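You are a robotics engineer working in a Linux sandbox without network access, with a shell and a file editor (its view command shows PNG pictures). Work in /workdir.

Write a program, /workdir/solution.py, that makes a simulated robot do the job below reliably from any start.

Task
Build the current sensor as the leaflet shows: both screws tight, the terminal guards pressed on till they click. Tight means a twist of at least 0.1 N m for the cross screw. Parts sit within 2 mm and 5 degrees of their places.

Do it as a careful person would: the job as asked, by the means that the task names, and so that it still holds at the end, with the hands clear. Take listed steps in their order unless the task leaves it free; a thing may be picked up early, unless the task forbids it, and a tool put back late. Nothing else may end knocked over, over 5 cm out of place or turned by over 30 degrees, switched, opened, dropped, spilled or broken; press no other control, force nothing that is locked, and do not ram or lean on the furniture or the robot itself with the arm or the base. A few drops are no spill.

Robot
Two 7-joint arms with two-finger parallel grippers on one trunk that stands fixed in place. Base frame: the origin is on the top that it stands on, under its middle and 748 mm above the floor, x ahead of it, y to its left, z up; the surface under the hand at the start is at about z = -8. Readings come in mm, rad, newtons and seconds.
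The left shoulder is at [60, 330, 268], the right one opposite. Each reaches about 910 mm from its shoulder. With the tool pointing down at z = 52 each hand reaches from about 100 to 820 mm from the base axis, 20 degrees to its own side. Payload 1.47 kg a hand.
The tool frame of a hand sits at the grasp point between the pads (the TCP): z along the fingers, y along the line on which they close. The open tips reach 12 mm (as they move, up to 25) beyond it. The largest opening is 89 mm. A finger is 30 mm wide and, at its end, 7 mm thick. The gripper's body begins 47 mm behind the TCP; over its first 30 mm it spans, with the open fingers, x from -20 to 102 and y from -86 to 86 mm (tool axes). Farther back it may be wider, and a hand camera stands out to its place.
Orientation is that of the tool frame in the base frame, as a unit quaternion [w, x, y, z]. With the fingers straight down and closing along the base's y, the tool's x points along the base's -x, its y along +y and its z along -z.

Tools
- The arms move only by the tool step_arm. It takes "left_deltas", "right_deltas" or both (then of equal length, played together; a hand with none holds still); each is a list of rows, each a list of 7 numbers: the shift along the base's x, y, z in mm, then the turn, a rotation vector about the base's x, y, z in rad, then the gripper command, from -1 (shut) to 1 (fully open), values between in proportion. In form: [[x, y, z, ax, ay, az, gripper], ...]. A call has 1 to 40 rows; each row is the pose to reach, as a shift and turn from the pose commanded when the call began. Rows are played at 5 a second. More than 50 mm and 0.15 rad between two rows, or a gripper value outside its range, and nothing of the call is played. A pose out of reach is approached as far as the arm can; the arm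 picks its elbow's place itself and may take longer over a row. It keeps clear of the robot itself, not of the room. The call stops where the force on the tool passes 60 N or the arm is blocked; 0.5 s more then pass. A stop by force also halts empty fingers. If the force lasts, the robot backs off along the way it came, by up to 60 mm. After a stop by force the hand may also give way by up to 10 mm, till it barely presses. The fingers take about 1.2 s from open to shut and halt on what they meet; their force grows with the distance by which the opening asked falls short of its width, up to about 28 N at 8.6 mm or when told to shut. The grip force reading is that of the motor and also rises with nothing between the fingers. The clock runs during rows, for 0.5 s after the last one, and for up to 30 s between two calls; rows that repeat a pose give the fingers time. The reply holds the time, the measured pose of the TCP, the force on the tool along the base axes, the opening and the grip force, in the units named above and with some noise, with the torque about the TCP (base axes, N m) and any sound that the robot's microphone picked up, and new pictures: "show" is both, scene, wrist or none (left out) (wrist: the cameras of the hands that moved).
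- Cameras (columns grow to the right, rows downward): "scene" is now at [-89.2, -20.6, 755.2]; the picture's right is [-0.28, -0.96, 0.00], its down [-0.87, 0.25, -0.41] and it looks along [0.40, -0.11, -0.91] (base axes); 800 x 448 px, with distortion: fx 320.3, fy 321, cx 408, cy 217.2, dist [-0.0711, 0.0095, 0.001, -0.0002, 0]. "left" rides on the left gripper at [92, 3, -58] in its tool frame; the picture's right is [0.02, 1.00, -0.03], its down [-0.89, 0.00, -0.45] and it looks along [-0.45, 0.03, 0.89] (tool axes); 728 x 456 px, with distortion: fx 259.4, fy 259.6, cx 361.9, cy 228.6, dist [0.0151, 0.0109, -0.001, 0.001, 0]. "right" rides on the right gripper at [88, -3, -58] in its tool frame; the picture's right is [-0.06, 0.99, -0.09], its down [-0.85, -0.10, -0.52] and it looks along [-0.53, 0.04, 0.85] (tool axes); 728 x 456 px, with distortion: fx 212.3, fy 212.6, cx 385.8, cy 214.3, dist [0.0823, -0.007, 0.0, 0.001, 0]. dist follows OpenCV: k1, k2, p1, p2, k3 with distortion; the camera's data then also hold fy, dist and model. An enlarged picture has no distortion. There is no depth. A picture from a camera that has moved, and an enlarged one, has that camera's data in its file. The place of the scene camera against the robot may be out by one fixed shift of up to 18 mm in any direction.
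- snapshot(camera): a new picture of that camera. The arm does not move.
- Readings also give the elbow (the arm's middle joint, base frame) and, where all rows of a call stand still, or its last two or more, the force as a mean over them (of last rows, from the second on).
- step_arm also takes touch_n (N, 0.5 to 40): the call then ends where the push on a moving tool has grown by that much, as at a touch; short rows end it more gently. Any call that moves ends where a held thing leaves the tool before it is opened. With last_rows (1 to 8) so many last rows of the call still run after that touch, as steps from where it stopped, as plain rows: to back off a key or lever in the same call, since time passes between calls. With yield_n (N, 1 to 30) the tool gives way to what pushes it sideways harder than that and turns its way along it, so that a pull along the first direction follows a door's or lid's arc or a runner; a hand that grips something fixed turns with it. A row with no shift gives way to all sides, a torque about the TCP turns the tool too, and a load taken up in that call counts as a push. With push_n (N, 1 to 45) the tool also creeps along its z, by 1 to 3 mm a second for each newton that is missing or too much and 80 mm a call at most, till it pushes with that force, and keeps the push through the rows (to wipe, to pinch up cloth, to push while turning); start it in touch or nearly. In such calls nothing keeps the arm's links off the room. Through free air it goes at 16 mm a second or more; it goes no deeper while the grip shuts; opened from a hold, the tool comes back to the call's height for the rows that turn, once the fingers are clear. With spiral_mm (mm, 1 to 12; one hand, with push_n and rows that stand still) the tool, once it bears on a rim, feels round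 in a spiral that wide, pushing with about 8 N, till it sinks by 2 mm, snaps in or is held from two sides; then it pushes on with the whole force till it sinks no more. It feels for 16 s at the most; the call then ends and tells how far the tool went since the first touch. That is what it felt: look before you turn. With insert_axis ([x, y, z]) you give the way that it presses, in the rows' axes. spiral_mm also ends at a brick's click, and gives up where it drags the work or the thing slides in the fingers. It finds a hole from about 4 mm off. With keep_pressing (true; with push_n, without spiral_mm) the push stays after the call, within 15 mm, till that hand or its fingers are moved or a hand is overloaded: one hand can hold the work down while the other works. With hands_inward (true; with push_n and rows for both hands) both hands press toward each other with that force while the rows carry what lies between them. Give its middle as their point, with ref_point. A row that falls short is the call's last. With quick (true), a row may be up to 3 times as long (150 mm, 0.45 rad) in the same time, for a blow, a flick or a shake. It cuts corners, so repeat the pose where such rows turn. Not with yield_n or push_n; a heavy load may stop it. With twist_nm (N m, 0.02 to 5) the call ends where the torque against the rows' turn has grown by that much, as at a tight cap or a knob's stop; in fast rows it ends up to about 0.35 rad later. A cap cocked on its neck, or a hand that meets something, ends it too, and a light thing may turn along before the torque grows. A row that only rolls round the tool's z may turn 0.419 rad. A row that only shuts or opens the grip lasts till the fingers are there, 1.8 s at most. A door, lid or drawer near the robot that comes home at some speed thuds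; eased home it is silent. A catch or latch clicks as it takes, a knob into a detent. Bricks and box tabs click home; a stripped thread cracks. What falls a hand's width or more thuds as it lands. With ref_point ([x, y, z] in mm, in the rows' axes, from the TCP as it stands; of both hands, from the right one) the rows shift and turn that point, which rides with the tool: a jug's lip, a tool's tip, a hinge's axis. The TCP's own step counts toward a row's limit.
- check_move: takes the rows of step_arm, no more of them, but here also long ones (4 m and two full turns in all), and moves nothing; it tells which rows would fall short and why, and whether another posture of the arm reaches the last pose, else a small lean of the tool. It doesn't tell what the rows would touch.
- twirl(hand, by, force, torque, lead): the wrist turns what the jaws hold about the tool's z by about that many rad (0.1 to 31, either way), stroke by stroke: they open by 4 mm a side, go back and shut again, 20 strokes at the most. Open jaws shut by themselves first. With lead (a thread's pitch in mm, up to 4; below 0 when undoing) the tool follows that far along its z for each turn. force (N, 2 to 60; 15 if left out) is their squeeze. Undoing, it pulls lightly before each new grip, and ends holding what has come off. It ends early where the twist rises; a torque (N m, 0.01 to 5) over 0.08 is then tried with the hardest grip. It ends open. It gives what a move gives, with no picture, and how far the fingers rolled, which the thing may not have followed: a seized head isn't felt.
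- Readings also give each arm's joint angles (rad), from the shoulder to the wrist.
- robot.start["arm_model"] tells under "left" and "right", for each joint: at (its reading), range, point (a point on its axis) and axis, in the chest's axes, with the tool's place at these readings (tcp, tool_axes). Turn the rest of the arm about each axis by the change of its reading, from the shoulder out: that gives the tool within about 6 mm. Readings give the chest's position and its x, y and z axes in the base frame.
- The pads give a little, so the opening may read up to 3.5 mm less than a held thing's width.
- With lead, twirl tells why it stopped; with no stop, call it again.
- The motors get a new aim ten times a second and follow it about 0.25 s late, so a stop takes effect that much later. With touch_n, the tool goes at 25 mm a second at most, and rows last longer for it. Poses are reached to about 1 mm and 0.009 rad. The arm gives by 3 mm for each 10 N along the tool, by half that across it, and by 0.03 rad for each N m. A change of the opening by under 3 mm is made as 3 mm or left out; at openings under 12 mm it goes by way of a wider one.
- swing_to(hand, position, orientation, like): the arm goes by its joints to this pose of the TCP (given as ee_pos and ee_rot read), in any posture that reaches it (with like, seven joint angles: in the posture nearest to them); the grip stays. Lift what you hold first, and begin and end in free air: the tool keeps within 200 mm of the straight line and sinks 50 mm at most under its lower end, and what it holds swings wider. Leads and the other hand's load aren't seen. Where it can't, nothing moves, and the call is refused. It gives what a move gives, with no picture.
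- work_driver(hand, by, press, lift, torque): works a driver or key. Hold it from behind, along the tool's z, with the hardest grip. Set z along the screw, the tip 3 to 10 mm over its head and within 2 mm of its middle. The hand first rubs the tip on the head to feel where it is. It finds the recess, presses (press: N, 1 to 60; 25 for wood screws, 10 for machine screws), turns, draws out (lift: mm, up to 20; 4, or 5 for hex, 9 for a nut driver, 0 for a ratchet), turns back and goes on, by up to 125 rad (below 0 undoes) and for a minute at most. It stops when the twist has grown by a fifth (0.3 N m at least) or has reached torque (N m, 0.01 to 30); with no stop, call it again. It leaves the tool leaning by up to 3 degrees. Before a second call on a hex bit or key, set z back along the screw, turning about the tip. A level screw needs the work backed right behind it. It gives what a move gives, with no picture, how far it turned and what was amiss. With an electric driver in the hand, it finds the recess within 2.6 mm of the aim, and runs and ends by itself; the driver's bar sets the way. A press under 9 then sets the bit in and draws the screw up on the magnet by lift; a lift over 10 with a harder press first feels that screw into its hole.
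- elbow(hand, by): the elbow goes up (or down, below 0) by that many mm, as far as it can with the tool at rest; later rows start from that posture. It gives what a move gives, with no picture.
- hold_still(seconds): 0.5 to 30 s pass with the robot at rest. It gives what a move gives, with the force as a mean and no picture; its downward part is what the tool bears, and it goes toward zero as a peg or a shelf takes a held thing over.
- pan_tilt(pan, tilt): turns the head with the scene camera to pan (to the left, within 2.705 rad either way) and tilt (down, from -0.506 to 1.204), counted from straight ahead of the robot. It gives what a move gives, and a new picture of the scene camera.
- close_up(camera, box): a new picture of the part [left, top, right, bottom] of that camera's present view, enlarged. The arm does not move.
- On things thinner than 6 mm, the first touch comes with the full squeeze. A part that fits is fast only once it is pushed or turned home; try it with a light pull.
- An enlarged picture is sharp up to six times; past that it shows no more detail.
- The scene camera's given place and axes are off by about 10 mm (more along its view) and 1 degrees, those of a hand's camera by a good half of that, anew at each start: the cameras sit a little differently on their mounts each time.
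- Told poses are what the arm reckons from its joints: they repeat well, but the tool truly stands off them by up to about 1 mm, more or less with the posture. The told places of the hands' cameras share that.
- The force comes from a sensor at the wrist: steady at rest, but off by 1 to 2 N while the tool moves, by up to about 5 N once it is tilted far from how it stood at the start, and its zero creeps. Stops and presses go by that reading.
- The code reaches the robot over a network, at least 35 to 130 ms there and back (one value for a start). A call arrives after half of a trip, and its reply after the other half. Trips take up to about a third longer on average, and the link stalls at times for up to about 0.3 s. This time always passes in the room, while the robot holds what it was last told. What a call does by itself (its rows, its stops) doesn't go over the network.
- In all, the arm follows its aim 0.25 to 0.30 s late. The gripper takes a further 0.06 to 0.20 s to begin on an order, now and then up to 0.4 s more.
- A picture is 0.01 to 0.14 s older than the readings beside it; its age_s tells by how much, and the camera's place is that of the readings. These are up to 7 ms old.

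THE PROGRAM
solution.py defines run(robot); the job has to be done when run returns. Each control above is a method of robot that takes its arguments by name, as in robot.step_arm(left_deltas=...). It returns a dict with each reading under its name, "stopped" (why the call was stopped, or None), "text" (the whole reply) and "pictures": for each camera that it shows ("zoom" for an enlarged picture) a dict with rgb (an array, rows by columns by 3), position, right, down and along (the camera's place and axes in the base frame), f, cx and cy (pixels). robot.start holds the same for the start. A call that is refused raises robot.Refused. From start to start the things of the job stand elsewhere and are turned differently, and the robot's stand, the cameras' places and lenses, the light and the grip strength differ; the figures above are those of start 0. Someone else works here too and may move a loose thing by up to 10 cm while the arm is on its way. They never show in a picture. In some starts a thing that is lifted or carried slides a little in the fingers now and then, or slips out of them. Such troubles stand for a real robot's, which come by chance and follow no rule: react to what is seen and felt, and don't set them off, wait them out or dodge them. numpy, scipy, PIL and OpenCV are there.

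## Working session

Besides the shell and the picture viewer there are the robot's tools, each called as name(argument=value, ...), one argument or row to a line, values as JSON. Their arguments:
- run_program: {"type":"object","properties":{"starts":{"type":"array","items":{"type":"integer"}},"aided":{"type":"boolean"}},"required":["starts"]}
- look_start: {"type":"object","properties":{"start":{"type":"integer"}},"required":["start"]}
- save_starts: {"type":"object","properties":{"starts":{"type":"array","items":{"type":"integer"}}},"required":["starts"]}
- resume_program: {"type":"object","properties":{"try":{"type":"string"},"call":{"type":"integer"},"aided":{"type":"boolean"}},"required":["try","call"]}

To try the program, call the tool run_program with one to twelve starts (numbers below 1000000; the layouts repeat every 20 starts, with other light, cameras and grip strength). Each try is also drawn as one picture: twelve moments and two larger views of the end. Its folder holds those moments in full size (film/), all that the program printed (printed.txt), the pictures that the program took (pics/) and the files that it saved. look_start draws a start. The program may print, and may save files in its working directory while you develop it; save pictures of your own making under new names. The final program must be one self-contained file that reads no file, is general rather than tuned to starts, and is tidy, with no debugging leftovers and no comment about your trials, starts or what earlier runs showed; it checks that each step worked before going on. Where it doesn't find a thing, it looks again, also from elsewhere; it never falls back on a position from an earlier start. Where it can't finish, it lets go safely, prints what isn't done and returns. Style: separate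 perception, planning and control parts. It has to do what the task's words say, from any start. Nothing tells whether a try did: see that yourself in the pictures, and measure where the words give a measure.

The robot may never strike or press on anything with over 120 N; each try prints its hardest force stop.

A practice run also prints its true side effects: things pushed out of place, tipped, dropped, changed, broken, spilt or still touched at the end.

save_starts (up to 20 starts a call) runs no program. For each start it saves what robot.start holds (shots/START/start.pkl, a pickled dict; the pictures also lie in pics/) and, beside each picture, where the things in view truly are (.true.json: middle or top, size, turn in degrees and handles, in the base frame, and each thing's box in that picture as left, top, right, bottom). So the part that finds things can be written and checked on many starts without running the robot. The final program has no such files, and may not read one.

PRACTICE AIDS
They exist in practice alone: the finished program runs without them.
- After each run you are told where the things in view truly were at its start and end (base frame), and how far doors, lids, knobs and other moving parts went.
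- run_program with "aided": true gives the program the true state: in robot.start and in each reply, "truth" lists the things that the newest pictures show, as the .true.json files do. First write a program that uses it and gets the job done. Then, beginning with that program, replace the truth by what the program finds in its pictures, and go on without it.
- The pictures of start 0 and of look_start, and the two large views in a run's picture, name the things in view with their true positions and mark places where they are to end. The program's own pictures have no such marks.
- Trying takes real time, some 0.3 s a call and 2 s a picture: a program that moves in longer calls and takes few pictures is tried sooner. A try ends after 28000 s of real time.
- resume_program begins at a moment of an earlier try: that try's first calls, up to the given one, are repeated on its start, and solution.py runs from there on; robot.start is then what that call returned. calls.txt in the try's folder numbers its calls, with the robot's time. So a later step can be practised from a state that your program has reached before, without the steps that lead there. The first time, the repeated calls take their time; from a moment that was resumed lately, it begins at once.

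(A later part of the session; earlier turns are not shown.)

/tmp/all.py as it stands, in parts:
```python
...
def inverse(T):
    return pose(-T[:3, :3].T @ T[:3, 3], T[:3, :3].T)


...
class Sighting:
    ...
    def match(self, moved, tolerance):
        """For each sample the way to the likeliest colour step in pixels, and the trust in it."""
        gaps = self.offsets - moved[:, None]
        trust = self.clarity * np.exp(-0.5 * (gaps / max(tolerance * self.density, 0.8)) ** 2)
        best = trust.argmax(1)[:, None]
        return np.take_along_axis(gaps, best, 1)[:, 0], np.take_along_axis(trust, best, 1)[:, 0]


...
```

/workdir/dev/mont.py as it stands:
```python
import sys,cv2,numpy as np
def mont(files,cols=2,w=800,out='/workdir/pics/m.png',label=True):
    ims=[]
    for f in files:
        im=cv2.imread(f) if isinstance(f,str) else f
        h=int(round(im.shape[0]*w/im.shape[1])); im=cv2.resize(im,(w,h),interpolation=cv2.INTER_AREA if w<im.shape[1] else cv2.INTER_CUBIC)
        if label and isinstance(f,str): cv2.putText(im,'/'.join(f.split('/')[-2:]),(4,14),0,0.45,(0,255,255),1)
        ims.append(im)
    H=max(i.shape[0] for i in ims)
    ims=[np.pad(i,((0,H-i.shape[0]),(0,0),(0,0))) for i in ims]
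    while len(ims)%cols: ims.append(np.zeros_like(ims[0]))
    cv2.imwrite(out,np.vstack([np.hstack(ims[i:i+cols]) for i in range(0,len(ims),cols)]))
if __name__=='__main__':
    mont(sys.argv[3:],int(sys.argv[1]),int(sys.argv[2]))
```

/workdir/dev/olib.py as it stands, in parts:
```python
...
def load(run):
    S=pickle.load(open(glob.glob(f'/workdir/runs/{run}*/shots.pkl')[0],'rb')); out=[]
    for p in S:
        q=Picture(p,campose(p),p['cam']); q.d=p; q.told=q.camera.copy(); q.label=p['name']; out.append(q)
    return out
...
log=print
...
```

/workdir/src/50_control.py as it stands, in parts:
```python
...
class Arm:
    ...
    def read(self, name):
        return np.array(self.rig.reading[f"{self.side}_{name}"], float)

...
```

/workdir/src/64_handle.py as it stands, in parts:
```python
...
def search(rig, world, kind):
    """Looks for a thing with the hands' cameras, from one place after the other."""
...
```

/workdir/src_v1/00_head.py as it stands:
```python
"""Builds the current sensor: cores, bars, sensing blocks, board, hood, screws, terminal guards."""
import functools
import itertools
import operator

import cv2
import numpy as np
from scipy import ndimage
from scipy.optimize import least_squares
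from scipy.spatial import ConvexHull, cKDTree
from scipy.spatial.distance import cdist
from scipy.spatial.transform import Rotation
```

View /workdir/pics/m.png

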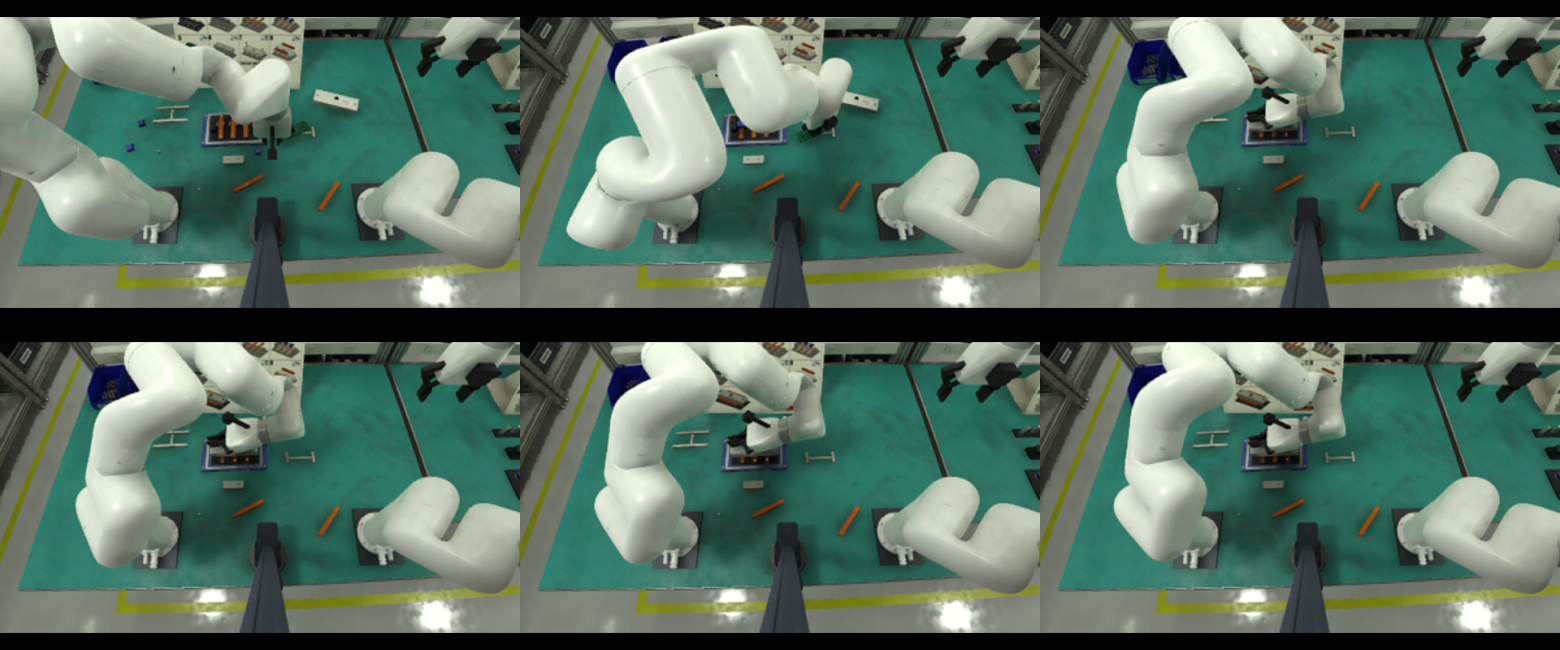

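```bash
cd /workdir; cat > dev/t26.py <<'E'
# screw insertions: direction of the hand against the base, stop heights
exec(open('/workdir/dev/olib.py').read())
import re
for run in sorted(glob.glob(f'/workdir/runs/{sys.argv[1]}*')):
    D=pickle.load(open(f'{run}/kept.pkl','rb')); L=open(f'{run}/log.txt').read().split('\n'); n=0; crept=[]; last=''
    for l in L:
        m=re.match(r'  #(\d+) ',l)
        if m: n=int(m[1]); last=l
        if l.startswith('crept'): crept.append((n,float(l.strip(']').split()[-1]),re.search(r'F\[.*?\] M\[.*?\]',last)[0]))
    prev=-99; out=[]
    for n,h,fm in crept:
        d=[d for d in D if d['label']=='held' and d['n']<n][-1]
        if d['kind']!='screw': continue
        if n-prev>14:
            B=[e for e in D if e['label']=='base' and e['n']<n][-1]['fit']; T=inverse(B)@d['tool']; s=(inverse(B)@d['fit'])[0,3]
            out.append(f"\n   #{n} dir {np.degrees(np.arctan2(T[1,2],np.sign(s)*T[0,2])):.0f} {fm if h<-1.5 else ''}:")
        out.append(f'{-h:.1f}'); prev=n
    print(run[-3:],*out[:60])
E
python3 dev/t26.py 035
```

```text
120 
   #809 dir -22 F[0.3, -0.7, 1.8] M[-0.11, -0.12, -0.02]: 8.4 8.7 -1.3 
   #884 dir 68 : -0.5
121 
   #695 dir 45 : 0.0 
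   #802 dir 90 : -1.3
122 
   #680 dir -23 : -1.3 
   #775 dir -45 : -1.9
123 
   #646 dir 0 F[0.5, -0.2, 0.0] M[0.02, 0.03, 0.07]: 10.5 9.6 9.2 9.6 10.0 9.5 9.1 9.1 9.1 8.6 
   #736 dir -0 F[0.7, -0.3, 0.9] M[-0.04, 0.02, 0.11]: 9.0 9.0 9.2 8.7 9.0 9.1 9.6 9.9 8.6 8.3 
   #825 dir -0 F[0.9, -0.2, 1.2] M[-0.07, 0.0, 0.11]: 8.6 8.0 8.6 8.2 8.0 8.3 7.9 8.1 8.8 8.2 
   #919 dir 0 F[1.0, -0.4, 1.7] M[-0.15, 0.03, 0.16]: 8.6 9.3 8.8 8.6 8.9 8.7 8.6 8.8 8.3 8.3 
   #1011 dir 0 F[1.0, 0.0, 1.7] M[-0.14, 0.01, 0.14]: 8.5 8.7 8.4 8.0 7.9 7.8 8.2 8.4 7.6 8.4 
   #1104 dir 0 F[1.0, -0.1, 1.9] M[-0.15, 0.01, 0.17]: 7.4 7.2 7.0 7.1
125 
   #622 dir 23 F[0.4, 0.1, 0.4] M[-0.04, 0.0, 0.05]: 9.3 -1.0 
   #692 dir 113 : -1.2
127 
   #703 dir -0 F[-0.3, -0.1, 1.4] M[-0.18, -0.02, 0.0]: 6.5 6.5 6.3 5.8 5.7 6.7 5.7 5.8 6.3 5.6 
   #811 dir -45 F[-0.2, -2.3, 1.1] M[0.01, -0.05, -0.23]: 5.6 -0.6 
   #911 dir 135 : -0.3
129 
   #690 dir -45 : -0.5 
   #755 dir -135 : -0.9
130 
   #644 dir 0 F[-0.4, 0.4, 0.6] M[-0.06, -0.01, -0.07]: 10.0 9.8 9.8 9.2 10.1 10.0 10.2 9.7 10.1 10.2 
   #736 dir -45 : -0.0
132 
   #705 dir 0 F[2.5, 1.8, -1.9] M[0.24, 0.06, 0.37]: 9.3 9.3 9.0 9.3 9.2 8.5 8.9 8.8 9.1 8.8 
   #794 dir -0 F[2.1, 2.2, -1.1] M[0.15, 0.07, 0.32]: 8.4 8.6 8.3 8.4 10.2 9.8 9.6 10.0 9.5 10.0 
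   #881 dir -0 F[2.4, 2.0, -0.8] M[0.12, 0.09, 0.37]: 9.4 9.4 9.3 9.3 9.4 9.5 10.0 9.5 9.6 9.1 
   #967 dir 0 F[2.6, 2.1, -1.2] M[0.17, 0.06, 0.39]: 9.3 9.2 8.9 8.7 9.1 9.5 9.9 10.0 9.8 10.2 
   #1054 dir -0 F[2.3, 1.9, -1.7] M[0.19, 0.08, 0.36]: 9.8 9.4 9.4 9.8 9.7 9.5 9.5 9.6 10.0 9.8 
   #1231 dir -45 : 0.4
133
144
146 
   #590 dir 67 : 1.0 
   #852 dir -45 : -1.2
```

```bash
cd /workdir; wc -l src/*.py; ls dev; ls runs | tail -30; df -h /workdir | tail -1
```

```text
    13 src/00_head.py
    80 src/10_geom.py
   126 src/15_shape.py
   204 src/16_models.py
    58 src/17_kinds.py
   148 src/18_world.py
   294 src/20_picture.py
    79 src/22_colour.py
   104 src/24_calibrate.py
   155 src/26_recognise.py
   166 src/28_track.py
    51 src/40_kinematics.py
   200 src/42_ways.py
   280 src/44_grasps.py
   303 src/50_control.py
    54 src/60_setup.py
   257 src/64_handle.py
   182 src/65_fit.py
   125 src/66_drive.py
    80 src/68_job.py
  2959 total
build.py
cal14.pkl
cal14b.pkl
cal14c.pkl
cl.py
dimfit.py
dlib.py
e1.py
e2.py
e3.py
e4.py
e5.py
e6.py
e7.py
ed.py
lg.sh
main1.py
mont.py
olib.py
res.sh
show.py
t1.py
t10.py
t11.py
t12.py
t13.py
t14.py
t15.py
t16.py
t17.py
t18.py
t19.py
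t2.py
t20.py
t21.py
t22.py
t23.py
t24.py
t25.py
t26.py
t3.py
t4.py
t5.py
t6.py
t7.py
t8.py
t9.py
tr.sh
xlib.py
028_start102
028_start103
028_start104
028_start105
028_start106
028_start107
029_start124
029_start126
029_start128
029_start131
030_start124
030_start126
030_start128
030_start131
031_start124
032_start124
033_start124
034_start128
035_start120
035_start121
035_start122
035_start123
035_start125
035_start127
035_start129
035_start130
035_start132
035_start133
035_start144
035_start146
/dev/vda        252G  6.6G   75G   9% /
```

```bash
cd /workdir; cat src/00_head.py src/10_geom.py src/15_shape.py src/17_kinds.py src/18_world.py
```

```text
"""Builds the current sensor: cores, bars, sensing blocks, board, hood, screws, terminal guards."""
import copy
import functools
import itertools
import operator

import cv2
import numpy as np
from scipy import ndimage
from scipy.optimize import least_squares
from scipy.spatial import ConvexHull
from scipy.spatial.distance import cdist
from scipy.spatial.transform import Rotation
# ----------------------------------------------------------------------------------------------
# Geometry (poses are 4 x 4 matrices, lengths in mm)
# ----------------------------------------------------------------------------------------------

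EX, EY, EZ = np.eye(3)
AXES = (EX, EY, EZ, -EX, -EY, -EZ)
QUARTER = np.pi / 2
first = operator.itemgetter(0)


def best_of(scored, count):
    return sorted(scored, key=first, reverse=True)[:count]


def unit(v):
    v = np.asarray(v, float)
    return v / (np.linalg.norm(v, axis=-1, keepdims=True) + 1e-12)


def norm(v):
    return float(np.linalg.norm(v))


def wrap(angle, period=2 * np.pi):
    return (angle + period / 2) % period - period / 2


def rot(vector):
    return cv2.Rodrigues(np.asarray(vector, float))[0]


def rotvec(matrix):
    return Rotation.from_matrix(matrix[:3, :3]).as_rotvec()


def pose(position=(0, 0, 0), rotation=None):
    T = np.eye(4)
    T[:3, 3] = position
    if rotation is not None:
        T[:3, :3] = rotation
    return T


def turn(vector):
    return pose(rotation=rot(vector))


def inverse(T):
    return pose(-T[:3, :3].T @ T[:3, 3], T[:3, :3].T)


def apply(T, points):
    return np.asarray(points, float) @ T[:3, :3].T + T[:3, 3]


def shifted(T, shift):
    return pose(T[:3, 3] + shift, T[:3, :3])


def swung(T, point, spin):
    """Pose T turned by a rotation vector about a point."""
    return pose(point) @ turn(spin) @ shifted(T, -point)


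def heading(T):
    return float(np.arctan2(T[1, 0], T[0, 0]))


def tilt(T):
    return float(np.arccos(np.clip(T[2, 2], -1, 1)))


def difference(A, B):
    """The shift and the rotation vector that lead from pose A to pose B."""
    return B[:3, 3] - A[:3, 3], rotvec(B[:3, :3] @ A[:3, :3].T)


def tool_down(position, yaw, pitch=0.0):
    """A tool pose with the fingers down and its x along yaw; pitch leans the hand away from its camera."""
    return pose(position, rot(EZ * yaw) @ rot(EY * -pitch) @ np.diag([1.0, -1.0, -1.0]))
# ----------------------------------------------------------------------------------------------
# Models of the things
# ----------------------------------------------------------------------------------------------

class Shape:
    """A rigid thing as convex solids, with samples of the edges that a camera can see on it."""

    def __init__(self, spacing=2.0, fringe=-0.06, roughness=0.25):
        self.spacing, self.fringe, self.roughness = spacing, fringe, roughness
        self.points, self.tangents = np.zeros((0, 3)), np.zeros((0, 3))
        self.rounds = np.zeros((0, 4))
        self.solids, self.corners = [], []

    def _fractions(self, length, least=1):
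        n = max(least, int(length / self.spacing + 0.371))
        return (np.arange(n) + 0.5) / n

    def _add(self, points, tangents):
        self.points = np.vstack([self.points, points])
        self.tangents = np.vstack([self.tangents, np.broadcast_to(tangents, points.shape)])

    def line(self, a, b):
        a, b = np.array(a, float), np.array(b, float)
        self._add(a + self._fractions(norm(b - a))[:, None] * (b - a), unit(b - a))

    def loop(self, corners):
        for a, b in zip(corners, np.roll(corners, 1, 0)):
            self.line(a, b)

    def circle(self, x, y, z, radius):
        angles = 2 * np.pi * self._fractions(2 * np.pi * radius, 12)
        ring = np.stack([np.cos(angles), np.sin(angles), 0 * angles], 1)
        self._add((x, y, z) + radius * ring, np.cross(EZ, ring))

    def solid(self, corners):
        corners = np.array(corners, float)
        self.solids.append(np.unique(ConvexHull(corners).equations.round(6), axis=0))
        self.corners.append(corners)

    def prism(self, outline, low, high, edges="tbs"):
        """An upright solid; edges names those that show: t(op), b(ottom), s(ides)."""
        bottom, top = lifted(outline, low), lifted(outline, high)
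        self.solid([*bottom, *top])
        if "t" in edges:
            self.loop(top)
        if "b" in edges:
            self.loop(bottom)
        if "s" in edges:
            for a, b in zip(bottom, top):
                self.line(a, b)

    def cylinder(self, x, y, low, high, radius, top_radius=None, edges="ts"):
        top_radius = radius if top_radius is None else top_radius
        self.solid([*lifted(disc(x, y, radius), low), *lifted(disc(x, y, top_radius), high)])
        if "t" in edges:
            self.circle(x, y, high, top_radius)
        if "b" in edges:
            self.circle(x, y, low, radius)
        if "s" in edges:
            a, b = np.array([x, y, low, radius]), np.array([x, y, high, top_radius])
            self.rounds = np.vstack([self.rounds, a + self._fractions(high - low, 2)[:, None] * (b - a)])

    def scaled(self, scale):
        shape = Shape(self.spacing, self.fringe, self.roughness)
        shape.points, shape.tangents, shape.rounds = self.points * scale, self.tangents, self.rounds * scale
        shape.solids = [planes * (1, 1, 1, scale) for planes in self.solids]
        shape.corners = [corners * scale for corners in self.corners]
        return shape

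    def joined(self, other, shift):
        """This shape together with another one, which is shifted against it."""
        shape = self.scaled(1.0)
        shape._add(other.points + shift, other.tangents)
        for corners in other.corners:
            shape.solid(corners + shift)
        return shape

    def bounds(self):
        corners = np.vstack(self.corners)
        return np.array([corners.min(0), corners.max(0)])

    @property
    def box(self):
        return np.array(box_corners(*self.bounds.T))

    def edges(self, eye):
        """Edge samples and their tangents, with the outlines of round parts as seen from eye."""
        centres, radii = self.rounds[:, :3], self.rounds[:, 3:]
        side = radii * unit(np.cross(EZ, eye - centres))
        return (np.vstack([self.points, centres + side, centres - side]),
                np.vstack([self.tangents, np.tile(EZ, (2 * len(centres), 1))]))

    def hides(self, points, eye, grown):
        """Which points lie behind the solids, grown by so many mm, as seen from eye."""
        hidden = np.zeros(len(points), bool)
        for planes in self.solids:
            far = planes[:, :3] @ eye + planes[:, 3] - grown
            if far.max() < 0:
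                continue
            near = points @ planes[:, :3].T + planes[:, 3] - grown
            crossing = near / np.where(np.abs(near - far) < 1e-9, 1e-9, near - far)
            enters = np.where(near > 0, np.where(far > 0, 2, crossing), 0).max(1)
            leaves = np.where((far > 0) & (near <= 0), crossing, 1).min(1)
            hidden |= enters < leaves
        return hidden

    def distance(self, points):
        """About how far points lie outside the solids (below 0: inside)."""
        return np.min([(points @ planes[:, :3].T + planes[:, 3]).max(-1) for planes in self.solids], 0)


def lifted(outline, z):
    return np.array([(x, y, z) for x, y in outline], float)


def disc(x, y, radius):
    return [(x + radius * np.cos(a), y + radius * np.sin(a)) for a in np.arange(12) * np.pi / 6]


def rectangle(half_x, half_y, x=0.0, y=0.0, chamfer=0.0):
    corners = []
    for k, (sx, sy) in enumerate(((1, 1), (-1, 1), (-1, -1), (1, -1))):
        pair = [(x + sx * half_x, y + sy * (half_y - chamfer)), (x + sx * (half_x - chamfer), y + sy * half_y)]
        corners += pair[::-1 if k % 2 else 1] if chamfer else pair[:1]
    return corners
NONE = (0, 0)
HALF_TURN = turn(np.pi * EZ)


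class Kind:
    """A kind of thing: its model, how it looks from above and how it may lie.

    A pattern lists frames round one middle: colour, weight, outer half sizes and inner half sizes.
    A rest is a height and a turn; odd rests are those of a thing that has tumbled.
    """

    def __init__(self, name, count, shape, pattern, rests=((0, (0, 0, 0)),), odd_rests=(), same=(HALF_TURN,), sized=True):
        self.name, self.count, self.shape, self.pattern, self.sized = name, count, shape, pattern, sized
        self.rests, self.odd_rests = rests, odd_rests
        self.colour = pattern[0][0]
        self.symmetries = [np.eye(4), *same]
        self.rest = turn(rests[0][1])
        self.small = np.ptp(shape.bounds, axis=0).max() < 40
        self.round = len(shape.rounds) > 0 and not shape.rounds[:, :2].any()


def rack_kind(name, half_span, half_length, height):
    rails = (half_span + 4, half_length), (half_span - 4, 99)
    pattern = (("light", 1.2, *rails), ("light", -0.6, (half_span - 8, half_length), (99, 8)),
               ("light", -0.6, (half_span + 18, half_length + 14), (half_span + 10, half_length + 6)))
    return Kind(name, 1, rack_shape(half_span, half_length, height), pattern, sized=False)


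SCREW_LEAN = 1.32
ON_OTHER_FACES = [(0, k * QUARTER * EX) for k in (1, 2)] + [(0, QUARTER * EY)]
CORE = Kind("core", 3, core_shape(),
            (("other", 1, (11, 8), NONE), ("other", -0.7, (31, 28), (23, 20)), ("blue", -1, (11, 8), NONE),
             ("warm", -1, (11, 8), NONE), ("light", -0.35, (11, 8), NONE)), odd_rests=ON_OTHER_FACES)
BAR = Kind("bar", 3, bar_shape(), (("warm", 1, (47, 5), NONE), ("warm", -0.6, (60, 15), (53, 10))),
           [(0, 0 * EY), (12, 0 * EY), (0, 0.13 * EY), (0, -0.13 * EY), (0, 0.21 * EY), (0, -0.21 * EY)],
           [(0, k * angle * EX) for k in SIGNS for angle in (0.6, 0.95)] + [(0, QUARTER * EX)],
           (HALF_TURN, turn(np.pi * EX), turn(np.pi * EY)))
BLOCK = Kind("sensing block", 3, block_shape(), (("blue", 1.1, (11, 9), NONE), ("blue", -1, (27, 25), (20, 18))),
             odd_rests=ON_OTHER_FACES)
BOARD = Kind("board", 1, board_shape(), (("laminate", 1.2, (60, 19), NONE), ("laminate", -1, (71, 29), (65, 23))),
             [(0, 0 * EY), (4, 0 * EY), (10, 0 * EY)] + [(0, k * v) for k in SIGNS for v in (0.1 * EY, 0.17 * EX)],
             same=())
HOOD = Kind("hood", 1, hood_shape(), (("light", 1, (78, 24), NONE), ("light", -0.9, (100, 46), (92, 38))), same=())
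SCREW = Kind("screw", 2, screw_shape(),
             (("other", 1.1, (4, 4), NONE), ("other", -0.8, (16, 16), (11, 11)), ("blue", -1, (4, 4), NONE),
              ("warm", -1, (4, 4), NONE)), [(0, SCREW_LEAN * EY)], [(0, np.pi * EY)], same=())
GUARD = Kind("terminal guard", 2, guard_shape(), (("warm", 1, (52, 6), NONE), ("warm", -0.6, (66, 19), (59, 13))),
             odd_rests=[(0, k * 0.11 * EY) for k in SIGNS] + [(10, 0 * EY)] + ON_OTHER_FACES[:2])
DRIVER = Kind("screwdriver", 1, driver_shape().scaled(0.99),
              (("dark", 0.5, (28, 11), NONE), ("warm", 0.7, (50, 8), (34, 99)), ("warm", -1, (25, 11), NONE)),
              [(0, QUARTER * EY)], same=())
HOLDER = Kind("screw holder", 1, holder_shape(), (("light", 1, (32, 12), NONE), ("light", -1.5, (47, 27), (40, 20))),
              sized=False)
KINDS = (rack_kind("bar rack", 28.1, 62.2, 12.0), rack_kind("board rack", 45.1, 20.0, 10.0), HOLDER, DRIVER,
         HOOD, BOARD, GUARD, BAR, BLOCK, CORE, SCREW)
FIXTURE_PATTERN = (("dark", 0.3, (78, 46), NONE), ("blue", -0.4, (78, 46), NONE), ("light", 0.25, (96, 62), (88, 54)),
                   ("dark", -0.2, (96, 62), (88, 54)), ("blue", 0.45, (111, 60), (98, 60)),
                   ("blue", -0.3, (125, 80), (114, 72)))
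PLAIN, CERTAIN, SURE, LIKELY, ODD_REST_DOUBT = 0.75, 0.68, 0.55, 0.33, 0.12
CEILING = 880.0


class Thing:
    """A thing on the table: its kind, its model and the pose in which it was last seen."""

    def __init__(self, kind, shape, T, trust=1.0):
        self.kind, self.shape, self.pose, self.trust = kind, shape, T, trust
        self.seat = None
        self.secured = self.tight = False

    @property
    def centre(self):
        return apply(self.pose, np.mean(self.shape.bounds, 0))

    @property
    def radius(self):
        return norm(np.diff(self.shape.bounds, axis=0)) / 2

    @property
    def screen(self):
        return self.shape, self.pose


def box_distance(points, low, high):
    outside = np.maximum(np.subtract(low, points), points - high)
    return np.linalg.norm(np.maximum(outside, 0), axis=-1) + np.minimum(outside.max(-1), 0)


def post_distance(points, x, y, radius, top):
    return np.maximum(np.hypot(points[..., 0] - x, points[..., 1] - y) - radius, points[..., 2] - top)


def mast_distance(points):
    """How far points are from the mast that bears the scene camera, with its foot and bracket."""
    lean = -0.14 * np.maximum(points[..., 2] - 100, 0)
    return np.min([post_distance(points, 0, 0, 50, 38), post_distance(points, 0, 0, 37, 100),
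                   box_distance(points, (-105, -21, 80), (75, 21, 107)), post_distance(points, lean, 0, 28, 900),
                   np.linalg.norm(points - (-110, 0, 760), axis=-1) - 90], 0)


def column_distance(points, sides=SIGNS):
    """How far points are from the columns on which the arms stand."""
    return np.min([[post_distance(points, 60, 330 * k, 52, 330), post_distance(points, 60, 330 * k, 64, 25),
                    post_distance(points, -5, 330 * k, 45, 70),
                    box_distance(points, (-30, 330 * k - 66, -20), (137, 330 * k + 66, 0))] for k in sides], (0, 1))


class Backdrop:
    """The leaflet, the bins and the shelves behind the fixture, as a field of distances in the fixture's frame."""

    STEP, NEAREST, SHELVES = 10.0, 130.0, 430.0
    X, Y, Z = np.arange(-750, 751, STEP), np.arange(-100, 451, STEP), np.arange(-10, 401, STEP)

    def __init__(self, front=165.0, bins=False):
        """For each x, front tells at which y the table ends being free, and bins whether a bin stands there."""
        depth = self.Y - np.broadcast_to(front, self.X.shape)[:, None]
        walls = np.minimum(42 + ndimage.maximum_filter1d(depth, 7, axis=0), 76)
        heights = np.where(np.reshape(bins, (-1, 1)), walls, np.minimum(1.5 * depth, 290))
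        heights = np.where(self.Y >= self.SHELVES, 1e3, np.where(depth < 0, -99, heights))
        self.field = ndimage.distance_transform_edt(self.Z > heights[..., None], self.STEP) - 3

    def distance(self, points):
        cells = (np.reshape(points, (-1, 3)) - (self.X[0], self.Y[0], self.Z[0])) / self.STEP
        return ndimage.map_coordinates(self.field, cells.T, order=1, mode="nearest").reshape(np.shape(points)[:-1])


class World:
    """What is known about the table and the things on it."""

    def __init__(self):
        self.table = -5.0
        self.scale = 1.0
        self.fixture, self.base = Thing(None, fixture_shape(), np.eye(4)), Thing(None, base_shape(), np.eye(4))
        self.things = [self.fixture, self.base]
        self.backdrop = Backdrop()
        self.base_home, self.homes = None, {}
        self.surveyed = False
        self.empty_spots, self.strays = [], []

    def resize(self, scale):
        self.base.shape = self.base.shape.scaled(scale / self.scale)
        self.scale = scale

    def shape(self, kind):
        return kind.shape.scaled(self.scale if kind.sized else 1.0)

    def loose(self, kind):
        return [thing for thing in self.things if thing.kind is kind and thing.seat is None]

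    def fitted(self, kind=None):
        return [thing for thing in self.things if thing.seat is not None and kind in (None, thing.kind)]

    def fitted_at(self, kind, seat):
        return next((t for t in self.fitted(kind) if norm(t.seat[:2, 3] - seat[:2, 3]) < 5), None)

    def forget(self, thing):
        """Gives a thing up for lost; if that was close to the sensor, it may lie on it."""
        self.things.remove(thing)
        self.surveyed = False
        if self.on_fixture(thing.centre, 30):
            self.strays.append(thing)

    def take_note(self, found):
        """Adds things that were found; of each kind the likeliest stay."""
        found = [t for t in found if all(t.kind is not kind or norm((t.centre - spot)[:2]) > 12
                                         for kind, spot in self.empty_spots)]
        for kind in KINDS:
            known = [t for t in self.loose(kind) if all(norm(t.centre - f.centre) > 14 for f in found if f.kind is kind)]
            ranked = sorted(known + [t for t in found if t.kind is kind], key=lambda t: -t.trust)
            self.things = [t for t in self.things if t not in self.loose(kind)]
            self.things += ranked[:kind.count - len(self.fitted(kind))]

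    def on_fixture(self, point, margin=0.0):
        return (np.abs(apply(inverse(self.fixture.pose), point)) < self.fixture.shape.bounds[1] + margin)[:2].all()

    def near(self, point, reach, skip=()):
        return [t for t in self.things if t not in skip and norm(t.centre - point) < reach + t.radius]

    def move_base(self, T):
        self.base.pose = T
        for thing in self.fitted():
            thing.pose = T @ thing.seat

    def backdrop_distance(self, points):
        return self.backdrop.distance(apply(inverse(self.fixture.pose), points))

    def is_open(self, point):
        """Whether a part could lie at this point of the table."""
        point = np.append(point[:2], self.table)
        free = min(mast_distance(point), column_distance(point), self.backdrop_distance(point), point[0] + 40)
        return free > 3 and abs(apply(inverse(self.fixture.pose), point)[0]) < 620

    def room_distance(self, points):
        """How far points are from the table top and from all that is tall, but for the arms."""
        heights = points[..., 2]
        return np.min([heights - self.table, CEILING - heights, mast_distance(points), self.backdrop_distance(points)], 0)

    def distance(self, points, skip=()):
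        """How far points are from the room, the arms' columns and the boxes round the things."""
        found = np.minimum(self.room_distance(points), column_distance(points))
        low = points[..., 2] < self.table + 130
        for thing in self.things:
            if thing not in skip and low.any():
                local = apply(inverse(thing.pose), points[low])
                found[low] = np.minimum(found[low], box_distance(local, *thing.shape.bounds))
        return found
```

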